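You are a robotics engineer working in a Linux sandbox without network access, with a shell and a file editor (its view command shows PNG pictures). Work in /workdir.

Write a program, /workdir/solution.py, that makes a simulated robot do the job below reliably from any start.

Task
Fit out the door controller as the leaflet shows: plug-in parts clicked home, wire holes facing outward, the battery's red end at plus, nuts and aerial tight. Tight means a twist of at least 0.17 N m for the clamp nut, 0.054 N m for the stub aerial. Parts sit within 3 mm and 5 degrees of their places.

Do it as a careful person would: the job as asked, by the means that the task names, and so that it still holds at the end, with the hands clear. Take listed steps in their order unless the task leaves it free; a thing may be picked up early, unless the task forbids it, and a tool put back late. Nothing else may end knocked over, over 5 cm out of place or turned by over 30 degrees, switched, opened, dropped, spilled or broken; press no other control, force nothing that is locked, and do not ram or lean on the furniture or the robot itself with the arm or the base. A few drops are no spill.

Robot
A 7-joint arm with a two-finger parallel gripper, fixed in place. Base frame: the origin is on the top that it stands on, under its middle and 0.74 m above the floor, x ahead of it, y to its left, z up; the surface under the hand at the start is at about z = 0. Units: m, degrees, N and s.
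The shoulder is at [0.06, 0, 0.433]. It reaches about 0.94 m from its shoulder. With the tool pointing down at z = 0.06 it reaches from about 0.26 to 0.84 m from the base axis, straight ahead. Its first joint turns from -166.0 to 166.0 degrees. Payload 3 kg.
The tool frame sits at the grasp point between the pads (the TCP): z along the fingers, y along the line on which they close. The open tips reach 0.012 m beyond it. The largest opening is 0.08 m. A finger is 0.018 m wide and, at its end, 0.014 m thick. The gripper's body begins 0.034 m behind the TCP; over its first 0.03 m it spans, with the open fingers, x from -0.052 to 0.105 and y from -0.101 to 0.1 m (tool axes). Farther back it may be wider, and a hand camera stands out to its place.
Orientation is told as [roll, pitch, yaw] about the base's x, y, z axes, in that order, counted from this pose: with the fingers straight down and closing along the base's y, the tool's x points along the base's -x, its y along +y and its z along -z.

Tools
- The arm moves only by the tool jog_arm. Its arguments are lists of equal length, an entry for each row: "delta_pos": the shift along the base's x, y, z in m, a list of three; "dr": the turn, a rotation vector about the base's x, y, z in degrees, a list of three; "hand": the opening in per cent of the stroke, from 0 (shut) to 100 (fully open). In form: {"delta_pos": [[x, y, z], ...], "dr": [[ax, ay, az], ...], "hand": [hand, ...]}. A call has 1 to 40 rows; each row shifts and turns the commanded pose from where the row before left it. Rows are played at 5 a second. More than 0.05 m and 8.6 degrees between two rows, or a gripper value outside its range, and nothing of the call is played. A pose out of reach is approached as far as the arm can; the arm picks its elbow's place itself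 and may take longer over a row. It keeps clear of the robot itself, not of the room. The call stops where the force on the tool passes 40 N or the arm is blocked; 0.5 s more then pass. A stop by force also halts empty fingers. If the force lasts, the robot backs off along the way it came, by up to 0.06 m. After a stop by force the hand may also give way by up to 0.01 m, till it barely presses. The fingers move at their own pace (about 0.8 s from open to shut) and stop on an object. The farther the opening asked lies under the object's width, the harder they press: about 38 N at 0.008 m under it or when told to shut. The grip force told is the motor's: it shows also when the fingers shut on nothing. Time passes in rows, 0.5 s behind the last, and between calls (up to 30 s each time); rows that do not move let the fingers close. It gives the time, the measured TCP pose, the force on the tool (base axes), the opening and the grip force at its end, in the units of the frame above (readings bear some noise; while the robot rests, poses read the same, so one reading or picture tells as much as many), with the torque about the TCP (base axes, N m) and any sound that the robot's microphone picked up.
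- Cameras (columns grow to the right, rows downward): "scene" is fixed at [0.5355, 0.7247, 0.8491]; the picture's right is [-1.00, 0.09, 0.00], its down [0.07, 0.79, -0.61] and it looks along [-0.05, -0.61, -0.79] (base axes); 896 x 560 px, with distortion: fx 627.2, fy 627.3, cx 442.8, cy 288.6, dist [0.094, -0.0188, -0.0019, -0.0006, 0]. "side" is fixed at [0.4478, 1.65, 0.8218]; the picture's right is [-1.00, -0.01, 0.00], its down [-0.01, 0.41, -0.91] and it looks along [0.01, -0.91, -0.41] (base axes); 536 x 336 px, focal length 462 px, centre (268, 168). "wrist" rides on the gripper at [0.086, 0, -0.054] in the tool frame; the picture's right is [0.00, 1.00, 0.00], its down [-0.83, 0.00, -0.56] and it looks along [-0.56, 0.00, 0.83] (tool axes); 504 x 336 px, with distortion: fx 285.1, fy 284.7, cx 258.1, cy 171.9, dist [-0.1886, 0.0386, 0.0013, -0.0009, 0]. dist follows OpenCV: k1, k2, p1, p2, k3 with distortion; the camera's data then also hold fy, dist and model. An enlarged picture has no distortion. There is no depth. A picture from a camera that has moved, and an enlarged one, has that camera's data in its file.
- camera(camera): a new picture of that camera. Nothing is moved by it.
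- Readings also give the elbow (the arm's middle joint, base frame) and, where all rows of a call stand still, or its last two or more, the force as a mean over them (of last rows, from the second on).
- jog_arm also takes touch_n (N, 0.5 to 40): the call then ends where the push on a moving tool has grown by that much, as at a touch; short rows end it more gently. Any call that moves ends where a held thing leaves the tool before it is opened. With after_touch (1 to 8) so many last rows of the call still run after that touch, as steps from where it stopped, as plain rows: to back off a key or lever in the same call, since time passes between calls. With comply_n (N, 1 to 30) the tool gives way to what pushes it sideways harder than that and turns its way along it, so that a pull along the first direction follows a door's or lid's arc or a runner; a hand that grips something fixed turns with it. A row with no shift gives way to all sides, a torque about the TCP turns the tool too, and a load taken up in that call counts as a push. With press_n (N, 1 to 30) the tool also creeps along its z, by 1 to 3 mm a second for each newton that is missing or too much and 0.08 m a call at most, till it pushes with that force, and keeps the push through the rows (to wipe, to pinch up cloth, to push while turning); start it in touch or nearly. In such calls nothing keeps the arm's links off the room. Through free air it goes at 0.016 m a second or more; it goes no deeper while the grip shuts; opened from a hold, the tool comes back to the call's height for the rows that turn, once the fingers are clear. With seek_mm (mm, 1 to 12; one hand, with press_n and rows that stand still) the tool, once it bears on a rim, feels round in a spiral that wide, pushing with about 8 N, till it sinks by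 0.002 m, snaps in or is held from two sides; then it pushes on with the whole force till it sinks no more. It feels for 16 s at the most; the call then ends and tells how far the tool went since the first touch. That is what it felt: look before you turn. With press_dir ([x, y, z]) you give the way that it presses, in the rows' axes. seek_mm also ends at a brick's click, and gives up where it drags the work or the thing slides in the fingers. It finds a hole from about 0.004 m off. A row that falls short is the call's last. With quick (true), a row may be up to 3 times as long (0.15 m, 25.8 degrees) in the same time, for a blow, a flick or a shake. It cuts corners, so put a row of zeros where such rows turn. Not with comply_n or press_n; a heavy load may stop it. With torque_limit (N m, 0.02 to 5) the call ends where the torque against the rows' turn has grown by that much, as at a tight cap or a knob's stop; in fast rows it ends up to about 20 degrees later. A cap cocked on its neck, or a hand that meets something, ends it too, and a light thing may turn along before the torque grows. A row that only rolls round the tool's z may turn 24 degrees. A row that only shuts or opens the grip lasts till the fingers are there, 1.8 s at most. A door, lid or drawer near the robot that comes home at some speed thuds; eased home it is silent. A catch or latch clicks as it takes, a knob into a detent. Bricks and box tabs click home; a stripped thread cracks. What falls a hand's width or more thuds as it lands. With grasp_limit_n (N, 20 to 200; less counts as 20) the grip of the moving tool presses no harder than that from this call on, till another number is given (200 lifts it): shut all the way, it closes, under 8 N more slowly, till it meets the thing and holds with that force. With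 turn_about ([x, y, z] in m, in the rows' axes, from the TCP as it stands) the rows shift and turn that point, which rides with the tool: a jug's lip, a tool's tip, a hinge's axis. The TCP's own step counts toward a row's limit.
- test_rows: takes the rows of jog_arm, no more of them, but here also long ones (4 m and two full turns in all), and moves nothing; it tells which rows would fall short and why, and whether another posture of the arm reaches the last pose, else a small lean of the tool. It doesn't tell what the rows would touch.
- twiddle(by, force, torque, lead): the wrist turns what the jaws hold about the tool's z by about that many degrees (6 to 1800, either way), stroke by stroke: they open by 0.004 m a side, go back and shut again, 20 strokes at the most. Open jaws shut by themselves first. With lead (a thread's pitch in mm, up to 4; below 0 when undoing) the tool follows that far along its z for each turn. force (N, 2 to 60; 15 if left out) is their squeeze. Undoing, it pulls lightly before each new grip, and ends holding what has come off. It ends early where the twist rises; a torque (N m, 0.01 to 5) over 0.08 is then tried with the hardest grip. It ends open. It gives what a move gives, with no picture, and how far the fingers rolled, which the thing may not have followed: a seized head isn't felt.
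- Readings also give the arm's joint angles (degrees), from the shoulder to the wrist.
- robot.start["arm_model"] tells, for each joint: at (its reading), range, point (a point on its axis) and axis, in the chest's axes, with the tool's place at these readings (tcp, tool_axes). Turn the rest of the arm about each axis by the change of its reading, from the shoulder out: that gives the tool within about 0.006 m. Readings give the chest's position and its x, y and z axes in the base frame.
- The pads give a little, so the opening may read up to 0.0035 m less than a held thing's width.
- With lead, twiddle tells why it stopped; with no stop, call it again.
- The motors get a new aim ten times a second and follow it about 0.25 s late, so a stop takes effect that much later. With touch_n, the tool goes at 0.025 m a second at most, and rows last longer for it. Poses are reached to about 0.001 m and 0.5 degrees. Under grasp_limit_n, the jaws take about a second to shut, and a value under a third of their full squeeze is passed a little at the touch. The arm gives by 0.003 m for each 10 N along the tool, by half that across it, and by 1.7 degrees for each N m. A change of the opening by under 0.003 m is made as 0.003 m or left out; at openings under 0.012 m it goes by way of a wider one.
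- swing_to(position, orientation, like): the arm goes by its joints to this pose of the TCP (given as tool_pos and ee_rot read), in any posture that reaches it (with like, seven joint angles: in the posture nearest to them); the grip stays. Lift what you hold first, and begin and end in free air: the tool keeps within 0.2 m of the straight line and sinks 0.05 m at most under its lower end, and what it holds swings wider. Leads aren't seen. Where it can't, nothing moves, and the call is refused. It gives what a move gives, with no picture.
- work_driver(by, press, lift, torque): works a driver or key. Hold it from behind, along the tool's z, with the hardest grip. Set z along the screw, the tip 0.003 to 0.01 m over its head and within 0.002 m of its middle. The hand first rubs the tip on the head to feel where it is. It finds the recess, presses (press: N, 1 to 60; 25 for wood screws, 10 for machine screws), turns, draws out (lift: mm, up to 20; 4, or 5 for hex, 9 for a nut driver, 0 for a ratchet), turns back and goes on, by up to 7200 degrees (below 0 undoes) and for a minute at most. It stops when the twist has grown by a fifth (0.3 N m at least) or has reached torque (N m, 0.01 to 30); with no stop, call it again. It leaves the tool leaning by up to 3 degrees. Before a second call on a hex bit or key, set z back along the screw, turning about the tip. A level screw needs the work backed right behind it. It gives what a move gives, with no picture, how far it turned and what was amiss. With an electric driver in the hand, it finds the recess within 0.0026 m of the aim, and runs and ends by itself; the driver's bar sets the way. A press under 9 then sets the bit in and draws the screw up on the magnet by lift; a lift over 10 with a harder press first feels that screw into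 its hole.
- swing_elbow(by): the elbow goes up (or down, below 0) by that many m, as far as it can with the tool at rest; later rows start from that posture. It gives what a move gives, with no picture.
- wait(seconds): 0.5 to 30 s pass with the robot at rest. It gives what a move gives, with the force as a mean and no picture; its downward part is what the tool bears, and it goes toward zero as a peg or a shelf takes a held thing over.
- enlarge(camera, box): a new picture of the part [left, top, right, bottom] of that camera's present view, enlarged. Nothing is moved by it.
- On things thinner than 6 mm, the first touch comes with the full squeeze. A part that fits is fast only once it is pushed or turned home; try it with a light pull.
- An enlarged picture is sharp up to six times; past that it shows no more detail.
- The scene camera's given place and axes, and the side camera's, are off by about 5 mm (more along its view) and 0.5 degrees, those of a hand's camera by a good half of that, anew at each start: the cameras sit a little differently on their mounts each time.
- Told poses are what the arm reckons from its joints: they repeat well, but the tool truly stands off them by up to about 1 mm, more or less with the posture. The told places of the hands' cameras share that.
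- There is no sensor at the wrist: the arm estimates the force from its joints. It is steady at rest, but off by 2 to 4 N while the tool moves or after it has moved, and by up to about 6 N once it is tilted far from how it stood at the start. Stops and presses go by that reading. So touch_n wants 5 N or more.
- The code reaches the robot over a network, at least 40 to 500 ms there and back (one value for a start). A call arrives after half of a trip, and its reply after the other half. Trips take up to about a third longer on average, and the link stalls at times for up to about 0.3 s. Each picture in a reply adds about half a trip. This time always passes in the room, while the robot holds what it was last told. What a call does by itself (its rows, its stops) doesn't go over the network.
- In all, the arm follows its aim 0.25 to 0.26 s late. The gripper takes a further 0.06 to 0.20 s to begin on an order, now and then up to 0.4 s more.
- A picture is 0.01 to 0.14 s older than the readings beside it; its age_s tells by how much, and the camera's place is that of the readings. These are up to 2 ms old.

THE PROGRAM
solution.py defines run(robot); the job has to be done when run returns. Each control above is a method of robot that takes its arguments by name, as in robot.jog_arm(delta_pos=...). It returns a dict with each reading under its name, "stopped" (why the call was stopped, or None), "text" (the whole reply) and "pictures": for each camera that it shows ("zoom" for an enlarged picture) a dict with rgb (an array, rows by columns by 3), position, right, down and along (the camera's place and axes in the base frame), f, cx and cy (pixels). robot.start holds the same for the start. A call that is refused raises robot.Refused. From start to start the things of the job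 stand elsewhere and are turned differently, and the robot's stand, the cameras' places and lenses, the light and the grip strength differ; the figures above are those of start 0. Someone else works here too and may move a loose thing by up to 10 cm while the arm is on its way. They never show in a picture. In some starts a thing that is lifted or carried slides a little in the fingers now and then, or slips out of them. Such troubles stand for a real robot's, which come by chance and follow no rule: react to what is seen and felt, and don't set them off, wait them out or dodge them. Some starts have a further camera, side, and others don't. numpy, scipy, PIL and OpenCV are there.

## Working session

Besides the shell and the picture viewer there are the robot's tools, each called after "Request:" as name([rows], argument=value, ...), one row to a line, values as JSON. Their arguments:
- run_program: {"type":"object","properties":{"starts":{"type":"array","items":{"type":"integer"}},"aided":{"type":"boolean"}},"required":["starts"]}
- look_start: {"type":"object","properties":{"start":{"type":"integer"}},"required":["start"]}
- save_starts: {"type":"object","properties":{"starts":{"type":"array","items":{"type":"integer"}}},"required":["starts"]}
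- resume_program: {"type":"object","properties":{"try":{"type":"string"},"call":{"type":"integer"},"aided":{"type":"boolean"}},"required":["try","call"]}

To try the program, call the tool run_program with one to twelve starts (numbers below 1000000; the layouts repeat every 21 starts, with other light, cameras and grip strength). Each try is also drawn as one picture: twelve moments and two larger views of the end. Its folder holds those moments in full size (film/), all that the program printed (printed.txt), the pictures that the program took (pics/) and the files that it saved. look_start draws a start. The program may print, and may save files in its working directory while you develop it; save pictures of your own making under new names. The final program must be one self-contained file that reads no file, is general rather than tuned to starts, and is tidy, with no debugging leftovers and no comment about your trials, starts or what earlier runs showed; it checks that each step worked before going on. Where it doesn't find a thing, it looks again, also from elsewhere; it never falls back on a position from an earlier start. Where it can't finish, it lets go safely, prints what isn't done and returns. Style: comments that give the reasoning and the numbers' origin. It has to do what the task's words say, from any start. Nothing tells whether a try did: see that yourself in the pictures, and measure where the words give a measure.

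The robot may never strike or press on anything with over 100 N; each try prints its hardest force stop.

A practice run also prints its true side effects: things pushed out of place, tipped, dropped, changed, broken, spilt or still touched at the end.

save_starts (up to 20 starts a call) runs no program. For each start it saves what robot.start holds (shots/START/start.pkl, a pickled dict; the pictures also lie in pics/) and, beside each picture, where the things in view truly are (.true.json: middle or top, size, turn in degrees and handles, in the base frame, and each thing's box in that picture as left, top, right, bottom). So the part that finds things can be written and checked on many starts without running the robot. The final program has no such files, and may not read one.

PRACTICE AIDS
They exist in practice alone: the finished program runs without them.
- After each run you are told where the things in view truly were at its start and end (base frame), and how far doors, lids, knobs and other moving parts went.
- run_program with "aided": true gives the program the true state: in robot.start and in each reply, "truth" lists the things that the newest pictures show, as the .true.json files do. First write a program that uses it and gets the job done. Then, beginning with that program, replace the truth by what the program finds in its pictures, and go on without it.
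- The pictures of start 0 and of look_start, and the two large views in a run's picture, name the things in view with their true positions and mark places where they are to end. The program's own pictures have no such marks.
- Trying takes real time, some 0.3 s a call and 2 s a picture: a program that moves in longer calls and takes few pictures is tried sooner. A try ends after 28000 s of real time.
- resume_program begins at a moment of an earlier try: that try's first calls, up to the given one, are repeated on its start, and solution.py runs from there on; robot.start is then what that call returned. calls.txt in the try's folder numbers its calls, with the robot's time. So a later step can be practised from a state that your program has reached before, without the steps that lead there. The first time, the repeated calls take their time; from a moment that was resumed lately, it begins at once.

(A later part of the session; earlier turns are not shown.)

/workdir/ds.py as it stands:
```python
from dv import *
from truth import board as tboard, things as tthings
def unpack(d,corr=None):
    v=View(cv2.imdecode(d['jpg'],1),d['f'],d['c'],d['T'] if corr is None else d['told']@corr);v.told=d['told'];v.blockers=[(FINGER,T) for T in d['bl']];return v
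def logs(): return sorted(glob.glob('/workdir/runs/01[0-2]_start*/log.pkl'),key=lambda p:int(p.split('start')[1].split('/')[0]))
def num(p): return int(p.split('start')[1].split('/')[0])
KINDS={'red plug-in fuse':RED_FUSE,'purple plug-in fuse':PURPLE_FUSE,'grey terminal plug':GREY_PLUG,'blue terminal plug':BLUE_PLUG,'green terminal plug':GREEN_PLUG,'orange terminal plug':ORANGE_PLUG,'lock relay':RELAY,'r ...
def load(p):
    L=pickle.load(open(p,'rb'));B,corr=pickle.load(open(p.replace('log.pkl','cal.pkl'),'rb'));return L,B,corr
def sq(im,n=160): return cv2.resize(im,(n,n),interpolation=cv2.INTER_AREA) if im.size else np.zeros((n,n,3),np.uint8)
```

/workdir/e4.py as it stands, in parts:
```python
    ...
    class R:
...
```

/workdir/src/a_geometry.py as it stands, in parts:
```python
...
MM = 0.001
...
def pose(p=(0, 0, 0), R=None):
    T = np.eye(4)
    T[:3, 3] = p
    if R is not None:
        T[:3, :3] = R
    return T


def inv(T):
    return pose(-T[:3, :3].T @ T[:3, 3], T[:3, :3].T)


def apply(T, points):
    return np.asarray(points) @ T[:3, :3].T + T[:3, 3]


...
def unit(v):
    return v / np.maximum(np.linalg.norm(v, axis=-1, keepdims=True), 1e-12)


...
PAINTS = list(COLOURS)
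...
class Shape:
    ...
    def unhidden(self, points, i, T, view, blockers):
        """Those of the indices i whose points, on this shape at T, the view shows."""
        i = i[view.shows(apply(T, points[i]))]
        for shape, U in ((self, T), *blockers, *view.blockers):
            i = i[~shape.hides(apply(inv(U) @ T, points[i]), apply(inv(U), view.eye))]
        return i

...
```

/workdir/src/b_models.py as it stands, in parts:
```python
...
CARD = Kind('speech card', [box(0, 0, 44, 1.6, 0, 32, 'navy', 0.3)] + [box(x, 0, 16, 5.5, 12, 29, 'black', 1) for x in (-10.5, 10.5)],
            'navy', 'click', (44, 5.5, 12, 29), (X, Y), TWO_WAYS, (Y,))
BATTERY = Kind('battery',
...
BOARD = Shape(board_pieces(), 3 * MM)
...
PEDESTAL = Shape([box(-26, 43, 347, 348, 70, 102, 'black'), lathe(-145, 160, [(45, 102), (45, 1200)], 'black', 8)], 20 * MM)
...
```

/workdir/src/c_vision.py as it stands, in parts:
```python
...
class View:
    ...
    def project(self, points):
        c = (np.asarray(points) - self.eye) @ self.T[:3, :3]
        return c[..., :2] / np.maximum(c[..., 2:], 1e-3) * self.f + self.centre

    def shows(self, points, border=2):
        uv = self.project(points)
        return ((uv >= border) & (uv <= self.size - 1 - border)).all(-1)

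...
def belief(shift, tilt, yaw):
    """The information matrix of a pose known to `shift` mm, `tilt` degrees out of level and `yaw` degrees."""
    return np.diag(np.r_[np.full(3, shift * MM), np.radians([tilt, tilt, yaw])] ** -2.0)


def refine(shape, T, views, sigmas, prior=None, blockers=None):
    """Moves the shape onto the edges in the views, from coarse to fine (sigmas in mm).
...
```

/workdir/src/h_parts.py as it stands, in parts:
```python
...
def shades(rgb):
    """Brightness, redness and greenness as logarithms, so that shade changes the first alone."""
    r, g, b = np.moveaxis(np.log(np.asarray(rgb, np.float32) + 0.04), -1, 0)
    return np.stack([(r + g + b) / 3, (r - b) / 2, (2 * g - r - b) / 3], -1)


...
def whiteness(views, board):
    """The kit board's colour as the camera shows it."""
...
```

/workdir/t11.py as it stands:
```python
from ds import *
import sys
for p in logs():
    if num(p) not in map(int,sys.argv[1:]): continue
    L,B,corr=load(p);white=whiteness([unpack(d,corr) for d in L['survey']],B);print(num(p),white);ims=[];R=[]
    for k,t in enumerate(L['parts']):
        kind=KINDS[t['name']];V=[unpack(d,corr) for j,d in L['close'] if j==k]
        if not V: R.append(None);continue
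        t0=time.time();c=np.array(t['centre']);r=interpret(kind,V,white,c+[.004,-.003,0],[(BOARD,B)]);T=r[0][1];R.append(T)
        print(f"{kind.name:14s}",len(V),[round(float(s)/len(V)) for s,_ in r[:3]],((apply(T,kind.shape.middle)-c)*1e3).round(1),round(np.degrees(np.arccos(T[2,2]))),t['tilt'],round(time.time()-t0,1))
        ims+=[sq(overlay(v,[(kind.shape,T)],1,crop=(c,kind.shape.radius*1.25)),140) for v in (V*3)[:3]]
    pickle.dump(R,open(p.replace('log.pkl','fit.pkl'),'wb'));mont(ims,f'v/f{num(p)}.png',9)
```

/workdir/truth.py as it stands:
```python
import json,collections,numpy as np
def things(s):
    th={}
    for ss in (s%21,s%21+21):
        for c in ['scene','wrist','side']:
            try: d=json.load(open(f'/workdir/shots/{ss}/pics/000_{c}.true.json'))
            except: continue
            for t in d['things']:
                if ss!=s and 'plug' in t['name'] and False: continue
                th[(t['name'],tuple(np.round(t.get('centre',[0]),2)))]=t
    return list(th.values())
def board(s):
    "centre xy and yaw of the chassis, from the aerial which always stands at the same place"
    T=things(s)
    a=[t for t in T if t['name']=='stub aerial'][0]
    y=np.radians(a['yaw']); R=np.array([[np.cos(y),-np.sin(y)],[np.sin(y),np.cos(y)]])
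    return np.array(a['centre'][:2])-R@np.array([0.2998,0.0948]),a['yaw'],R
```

View /workdir/v/f0.png

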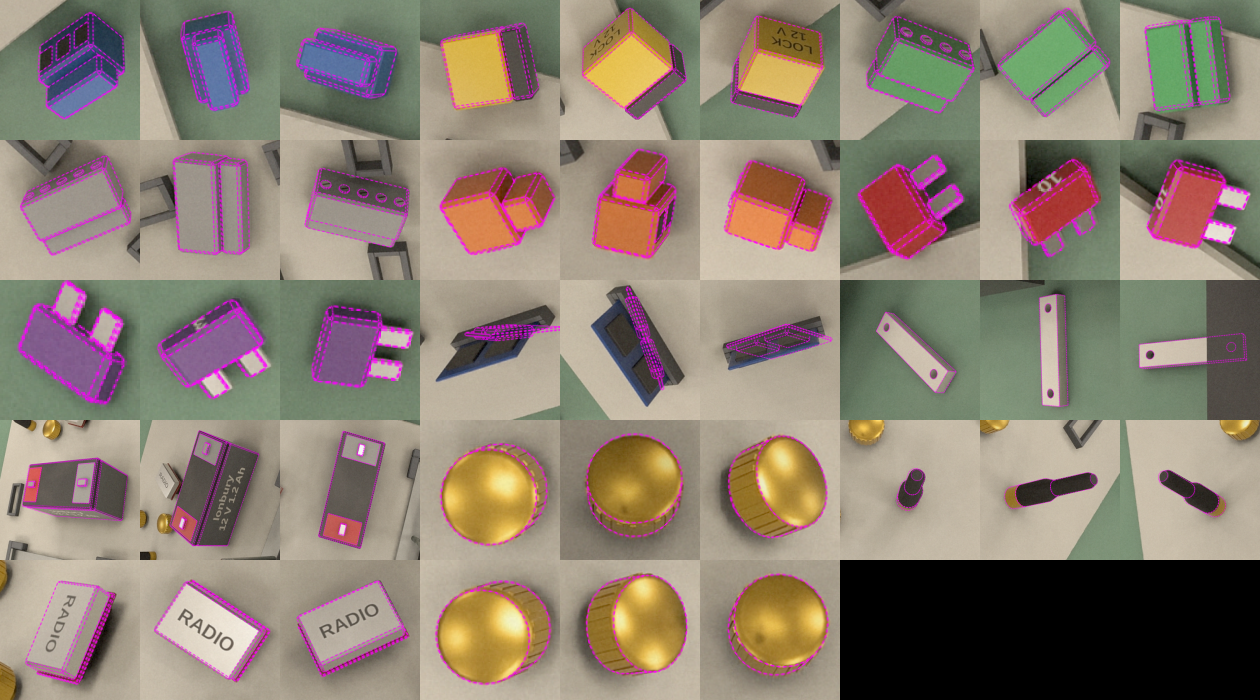

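```bash
cd /workdir && sed -i "s/'navy', 'click', (44, 5.5, 12, 29), (X, Y), TWO_WAYS, (Y,))/'navy', 'click', (44, 5.5, 12, 29), (X, Y), TWO_WAYS, (Z, Y))/" src/b_models.py; export OMP_NUM_THREADS=1 OPENBLAS_NUM_THREADS=1; (python3 t11.py 1 2 0 > tmp/a.txt & python3 t11.py 5 8 12 > tmp/b.txt; wait); cat tmp/a.txt tmp/b.txt | grep -v "^$" | awk '{$1=$1};1'
```

```text
0 [163. 149. 128.]
blue plug 3 [201, 191, 121] [-0.3 3.1 -1. ] 180 180 8.9
relay 3 [318, 222, 202] [ 0.6 2.1 -2.3] 90 90 4.3
green plug 3 [294, 218, 159] [ 0. 2.9 -1.6] 90 90 8.1
grey plug 3 [91, 32, 23] [-0.3 2.6 -1.4] 91 90 10.9
orange plug 3 [200, 169, 137] [ 0.3 2. -1.7] 90 90 8.0
red fuse 3 [110, 59] [-0.3 2.3 -0.7] 82 81 4.4
purple fuse 3 [114, 61, 25] [ 0.1 2.9 -0.9] 91 90 4.3
speech card 3 [96, -27, -35] [ 0.5 1.5 -2.4] 4 2 4.2
battery clamp 3 [-34, -121, -139] [-0. 1.1 -2.2] 0 0 3.6
battery 3 [435, -123, -454] [ 0.1 1.5 -2.1] 0 0 23.0
clamp nut 3 [148, 130, 119] [ 0.9 0.9 -1. ] 1 0 2.4
stub aerial 3 [141, -55, -74] [ 0.8 1. -1. ] 0 0 3.2
radio module 3 [68, -47, -86] [ 0.6 0.7 -2.1] 1 0 6.4
clamp nut 3 [156, 146, 120] [ 0.5 1.6 -0.7] 5 0 2.4
1 [181. 177. 158.]
green plug 3 [350, 240, 210] [-0.6 -0.2 -0.4] 90 90 9.2
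purple fuse 3 [109, 68] [ 0.4 -0.1 -0.3] 121 121 4.0
blue plug 3 [260, 167, 158] [ 0.1 -0.4 -0.4] 90 90 7.7
grey plug 3 [156, 67, 63] [-0.6 -0.4 -0.1] 90 90 9.9
red fuse 3 [134, 90, 70] [-0. 0.2 -0.4] 90 90 2.8
relay 3 [311, 221, 212] [ 0.5 -0.2 -0.4] 91 90 4.5
orange plug 3 [170, 105, 98] [-0.3 0. 0.2] 0 0 6.0
relay 3 [357, 238, 236] [-0.1 -0. -0.7] 90 90 5.0
speech card 3 [66, 27, -5] [ 0.5 -0.1 -1.5] 2 2 5.5
battery 3 [518, -113, -620] [-0.6 -0.6 -0. ] 0 0 22.4
clamp nut 3 [168, 151, 136] [-0.2 -0.3 -0.6] 1 0 1.6
stub aerial 3 [153, -63, -71] [ 0. -0.2 -0.5] 0 0 2.0
radio module 3 [114, -35, -45] [-0.2 -0.5 -0.4] 0 0 5.4
battery clamp 3 [53, -82, -105] [ 0.4 -0.5 -0.2] 1 0 3.2
clamp nut 3 [152, 139, 126] [ 0.2 -1. -0.9] 0 0 2.1
2 [162. 147. 134.]
red fuse 3 [105, 63, 22] [ 0.7 0.1 -0.5] 91 90 4.1
green plug 3 [241, 180, 180] [-0.5 0.2 -3.1] 120 121 9.6
relay 3 [273, 190, 172] [ 0.1 0.6 -1.3] 90 90 5.9
blue plug 3 [199, 146, 131] [-0.2 1.3 -0.9] 90 90 6.0
relay 3 [191, 120, 114] [-0.2 1.5 -0.7] 90 90 4.2
grey plug 3 [109, 45, 44] [-1.1 0.7 1.5] 98 97 9.5
orange plug 3 [143, 89, 79] [-0.4 1.7 0.9] 1 0 5.5
purple fuse 3 [119, 82, 77] [-0.1 1. 0.4] 92 90 2.9
speech card 3 [93, 36, -68] [ 0.4 1. -0.1] 2 2 4.4
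battery 3 [423, -117, -521] [ 0.1 0.7 -0. ] 0 0 23.9
radio module 2 [186, 14, -17] [ 0.6 -0.9 -1.6] 21 22 3.5
stub aerial 3 [154, -26, -49] [ 0. 0.4 -0.1] 0 0 2.2
clamp nut 3 [169, 151, 118] [ 0.2 1. -0.1] 1 0 1.9
clamp nut 3 [159, 141, 134] [-0.2 0.8 -0.1] 1 0 2.6
battery clamp 1 [126, 3, -11] [ 0.6 -0.6 -2.1] 1 0 1.4
5 [156. 145. 128.]
green plug 3 [292, 171, 166] [0.2 0.8 0.5] 73 73 9.1
red fuse 3 [68, 35, 16] [-0.1 0.5 -0.2] 91 90 4.6
relay 3 [263, 173, 156] [-0.6 1.8 -0.6] 89 90 5.4
relay 3 [222, 141, 141] [-0.1 1. -0.2] 90 90 4.9
purple fuse 3 [96, 69, 44] [ 0.5 -0.5 -1.8] 89 90 4.1
blue plug 3 [227, 148, 133] [-1.2 -0.4 -0.8] 90 90 9.5
grey plug 3 [113, 55, 37] [-1.3 1.2 0. ] 91 90 10.7
orange plug 3 [130, 117, 85] [-1.9 -0.4 -0.9] 87 90 5.3
speech card 3 [56, -35, -101] [ 1.2 -1.7 -3.7] 5 2 5.5
battery 3 [443, -175, -295] [ 0.4 0.9 -0.9] 0 0 24.3
radio module 3 [44, -84, -90] [ 0.4 0.8 -1.6] 2 0 7.5
clamp nut 3 [125, 109, 94] [-0.1 2.1 0.2] 2 0 3.0
stub aerial 3 [76, -20, -27] [ 0.9 -2.2 2.1] 1 0 3.0
battery clamp 3 [-7, -26, -31] [-0.7 2.1 0.9] 1 0 3.8
clamp nut 3 [128, 111, 106] [-1.3 1.7 -0.1] 3 0 2.2
8 [188. 187. 175.]
blue plug 3 [141, 122, 105] [ 0.8 -3.4 -5.1] 132 119 6.2
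green plug 3 [176, 159, 126] [ 1.9 -0.3 -8.3] 93 90 7.2
red fuse 3 [44, 11, -10] [ 2.2 -1.4 -7.4] 80 90 2.9
relay 3 [265, 179, 164] [ 3.2 -1. -1.4] 90 90 4.4
orange plug 3 [119, 102, 80] [ 2.4 -1.6 -2.5] 90 90 5.2
purple fuse 3 [20, 7, 3] [ 2.2 -0.3 5.6] 179 0 3.0
grey plug 3 [177, 55, 51] [ 2.8 -0.7 0.4] 1 0 13.3
speech card 3 [67, -58, -107] [ 1.6 -2. -4.5] 4 2 6.7
relay 3 [302, 192, 185] [ 1.4 -2.2 -2.6] 89 90 7.0
radio module 3 [48, -44, -82] [ 0.9 -0.8 -3.6] 1 0 7.8
battery 3 [401, -57, -161] [ 0.1 -0.9 -3.6] 0 0 27.9
clamp nut 3 [157, 143, 131] [ 0.8 -0.7 -2.2] 4 0 1.9
stub aerial 3 [133, 6, -55] [-0.8 -0. -1.3] 1 0 3.2
battery clamp 3 [49, -51, -63] [ 0.5 -1.2 -3.2] 1 0 4.1
clamp nut 3 [45, 44, 44] [ 3. 1.5 -1.6] 89 84 2.7
12 [167. 153. 133.]
relay 3 [216, 103, 72] [ 1.3 1. -0.2] 90 90 5.1
blue plug 3 [272, 176, 163] [ 1.2 0.2 -0.6] 90 90 5.8
green plug 3 [317, 216, 198] [ 0.7 1.5 -0.7] 95 96 8.6
orange plug 3 [175, 160, 124] [ 0.8 1. -0.9] 89 90 5.1
red fuse 2 [121, 84, 37] [ 0.6 0.9 -0.3] 89 90 1.8
grey plug 3 [117, 57, 31] [ 0.1 1.1 -0.5] 1 0 10.6
relay 3 [258, 95, 49] [-0.5 1.4 0.3] 112 112 6.0
purple fuse 3 [102, 65, 39] [-0.4 0.9 -0.1] 116 115 2.9
speech card 3 [68] [ 0.3 0.3 -1.7] 5 2 4.9
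radio module 3 [51, -92, -108] [-0.9 1.6 -0.2] 1 0 6.0
battery 3 [336, -234, -239] [-0.4 2.2 -1.3] 1 0 23.3
clamp nut 3 [137, 127, 114] [-1.1 1.6 -1.1] 1 0 1.6
stub aerial 3 [108, -59, -70] [ 0.8 1.3 -0.7] 0 0 2.2
battery clamp 3 [14, -62, -80] [ 0.4 0.9 -0.2] 0 0 3.7
clamp nut 3 [105, 85, 75] [ 0.3 -0.6 -0.6] 7 0 2.2
```

```bash
cd /workdir && cat > t12.py <<'E'
from ds import *
import collections
C=collections.defaultdict(list)
for p in logs():
    L,B,corr=load(p);white=whiteness([unpack(d,corr) for d in L['survey']],B);R=pickle.load(open(p.replace('log.pkl','fit.pkl'),'rb'))
    for k,t in enumerate(L['parts']):
        kind=KINDS[t['name']];sh=kind.shape
        if R[k] is None or abs(np.degrees(np.arccos(R[k][2,2]))-t['tilt'])>6: continue
        for v in [unpack(d,corr) for j,d in L['close'] if j==k]:
            T=refine(sh,R[k],[v],(.6,.4,.3,.3),(R[k],belief(2,1,1)))[0]
            P,N,pa,_=sh.skin;f=(N*unit(apply(inv(T),v.eye)-P)).sum(1);j=sh.unhidden(P,np.flatnonzero(f>.3),T,v,[(BOARD,B),(PEDESTAL,pose())])
            u,w=v.project(apply(T,P[j])).round().astype(int).T;s=shades(cv2.GaussianBlur(v.rgb.astype(np.float32),(0,0),1)[w,u]/white)
            for a,b,c in zip(pa[j],s,N[j]@T[2,:3]): C[kind.name,PAINTS[a]].append((*b,c,num(p)))
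    for name,z,xs,ys in(('board',8,range(-380,390,7),range(-105,150,7)),('mat',0,range(-380,390,7),range(-220,-130,7))):
        S=apply(B,np.array([(x,y,z) for x in xs for y in ys if z==0 or abs(x)>160])*MM)
        for v in [unpack(d,corr) for d in L['survey']]:
            u,w=v.project(S[v.shows(S)]).round().astype(int).T;s=shades(cv2.GaussianBlur(v.rgb.astype(np.float32),(0,0),1)[w,u]/white)
            C[name,name]+=[(*b,1,num(p)) for b in s]
    for v in [unpack(d,corr) for j,d in L['close']]:
        S=apply(B,np.array([(p.low+p.high)/2*[1,1,0]+Z*p.high[2] for p in BOARD.pieces[1:]]));u,w=v.project(S[v.shows(S)]).round().astype(int).T
        C['nest','dark']+=[(*b,1,num(p)) for b in shades(cv2.GaussianBlur(v.rgb.astype(np.float32),(0,0),1)[w,u]/white)]
np.set_printoptions(precision=2,suppress=True,linewidth=200)
for k,a in sorted(C.items(),key=lambda x:x[0][::-1]):
    a=np.array(a);top=a[a[:,3]>.7] if (a[:,3]>.7).sum()>20 else a;m=np.median(top[:,:3],0)
    b,rb,g=m;rgb=np.exp([b+rb-g/2,b+g,b-rb-g/2])-.04
    print(f'{k[0]:14s}{k[1]:7s}',len(a),'rgb',rgb,'b',np.percentile(a[:,0],[10,50,90])-b,'rb',np.percentile(a[:,1],[15,50,85]),'g',np.percentile(a[:,2],[15,50,85]))
E
python3 t12.py
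```

```text
battery       black   1861 rgb [0.37 0.37 0.38] b [-0.31 -0.06  0.16] rb [-0.03 -0.02 -0.  ] g [-0.02 -0.01  0.  ]
battery clamp black   151 rgb [0.47 0.47 0.46] b [-0.37  0.    0.52] rb [-0.    0.01  0.03] g [-0.    0.    0.01]
blue plug     black   32 rgb [0.13 0.14 0.14] b [-0.09  0.    0.25] rb [-0.3  -0.04  0.04] g [-0.04 -0.    0.03]
grey plug     black   113 rgb [0.16 0.16 0.15] b [-0.12  0.    0.52] rb [-0.01  0.01  0.05] g [0.   0.01 0.02]
orange plug   black   138 rgb [0.27 0.18 0.14] b [-0.35  0.    0.81] rb [0.02 0.26 0.45] g [-0.07 -0.04  0.  ]
radio module  black   33 rgb [0.17 0.15 0.13] b [-0.13  0.    0.32] rb [0.04 0.09 0.25] g [-0.12 -0.01  0.01]
relay         black   2006 rgb [0.34 0.34 0.35] b [-0.68 -0.26  0.15] rb [-0.03  0.    0.04] g [-0.02 -0.    0.02]
speech card   black   746 rgb [0.32 0.33 0.38] b [-0.67 -0.45  0.14] rb [-0.17 -0.01  0.03] g [-0.07 -0.01  0.  ]
stub aerial   black   2299 rgb [0.28 0.28 0.29] b [-0.72 -0.51 -0.18] rb [-0.01  0.01  0.04] g [-0.01 -0.    0.01]
blue plug     blue    2489 rgb [0.37 0.56 1.05] b [-0.79 -0.1   0.1 ] rb [-0.53 -0.48 -0.36] g [-0.08 -0.07 -0.05]
board         board   50404 rgb [0.98 0.98 0.98] b [-0.71  0.    0.17] rb [-0.01 -0.    0.01] g [-0.  0.  0.]
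clamp nut     brass   6044 rgb [0.93 0.73 0.25] b [-0.5  -0.1   0.38] rb [0.42 0.59 0.66] g [0.16 0.24 0.28]
stub aerial   brass   369 rgb [0.69 0.53 0.22] b [-0.12  0.    0.18] rb [0.34 0.52 0.65] g [0.1  0.19 0.26]
nest          dark    984 rgb [0.45 0.46 0.5 ] b [-0.51  0.    0.48] rb [-0.06 -0.05 -0.  ] g [-0.02 -0.01 -0.  ]
green plug    green   2905 rgb [0.42 0.88 0.54] b [-0.63 -0.06  0.08] rb [-0.14 -0.12 -0.09] g [0.33 0.38 0.44]
battery       grey    254 rgb [0.75 0.77 0.83] b [-0.1  -0.    0.14] rb [-0.05 -0.04 -0.04] g [-0.02 -0.01 -0.01]
grey plug     grey    2708 rgb [0.76 0.78 0.84] b [-0.7  -0.06  0.09] rb [-0.05 -0.04 -0.02] g [-0.02 -0.01 -0.  ]
mat           mat     22436 rgb [0.5  0.67 0.6 ] b [-0.56  0.    0.16] rb [-0.09 -0.09 -0.04] g [0.02 0.13 0.14]
speech card   navy    546 rgb [0.31 0.4  0.71] b [-0.87 -0.42  0.11] rb [-0.44 -0.33 -0.19] g [-0.1  -0.09 -0.07]
orange plug   orange  2729 rgb [1.19 0.63 0.34] b [-0.68 -0.11  0.19] rb [0.45 0.59 0.68] g [-0.06 -0.02  0.  ]
purple fuse   purple  3117 rgb [0.57 0.4  0.8 ] b [-0.55 -0.06  0.13] rb [-0.17 -0.16 -0.13] g [-0.36 -0.32 -0.22]
battery       red     224 rgb [1.05 0.4  0.43] b [-0.09  0.    0.08] rb [0.37 0.42 0.47] g [-0.35 -0.32 -0.27]
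radio module  red     189 rgb [0.42 0.23 0.22] b [-0.44  0.    0.5 ] rb [0.14 0.29 0.43] g [-0.25 -0.16 -0.06]
red fuse      red     3030 rgb [0.97 0.32 0.34] b [-0.46 -0.08  0.36] rb [0.28 0.47 0.64] g [-0.45 -0.34 -0.2 ]
battery       steel   65 rgb [1.02 1.03 1.09] b [-0.29  0.    0.3 ] rb [-0.05 -0.03 -0.  ] g [-0.04 -0.01 -0.01]
blue plug     steel   68 rgb [0.43 0.46 0.52] b [-0.27  0.    0.31] rb [-0.18 -0.09 -0.04] g [-0.04 -0.02  0.02]
green plug    steel   37 rgb [0.36 0.45 0.39] b [-0.32  0.    0.33] rb [-0.09 -0.03  0.  ] g [0.03 0.11 0.2 ]
grey plug     steel   99 rgb [0.76 0.78 0.82] b [-0.59 -0.12  0.17] rb [-0.04 -0.03 -0.01] g [-0.01 -0.01 -0.  ]
orange plug   steel   101 rgb [0.96 0.8  0.77] b [-0.68 -0.15  0.21] rb [0.   0.12 0.27] g [-0.06 -0.05 -0.01]
purple fuse   steel   816 rgb [1.   1.02 1.08] b [-0.69 -0.05  0.22] rb [-0.05 -0.04 -0.02] g [-0.03 -0.01 -0.  ]
radio module  steel   2015 rgb [1.1  1.12 1.18] b [-0.59 -0.06  0.21] rb [-0.05 -0.03 -0.01] g [-0.01 -0.01  0.  ]
red fuse      steel   796 rgb [0.98 1.01 1.06] b [-0.55 -0.06  0.45] rb [-0.06 -0.04  0.01] g [-0.02 -0.01 -0.  ]
battery clamp white   3820 rgb [1.2  1.2  1.23] b [-0.65 -0.03  0.08] rb [-0.02 -0.01  0.  ] g [-0.01 -0.    0.01]
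relay         yellow  4304 rgb [1.2 1.  0.3] b [-0.66 -0.08  0.2 ] rb [0.43 0.63 0.82] g [0.18 0.3  0.42]
```

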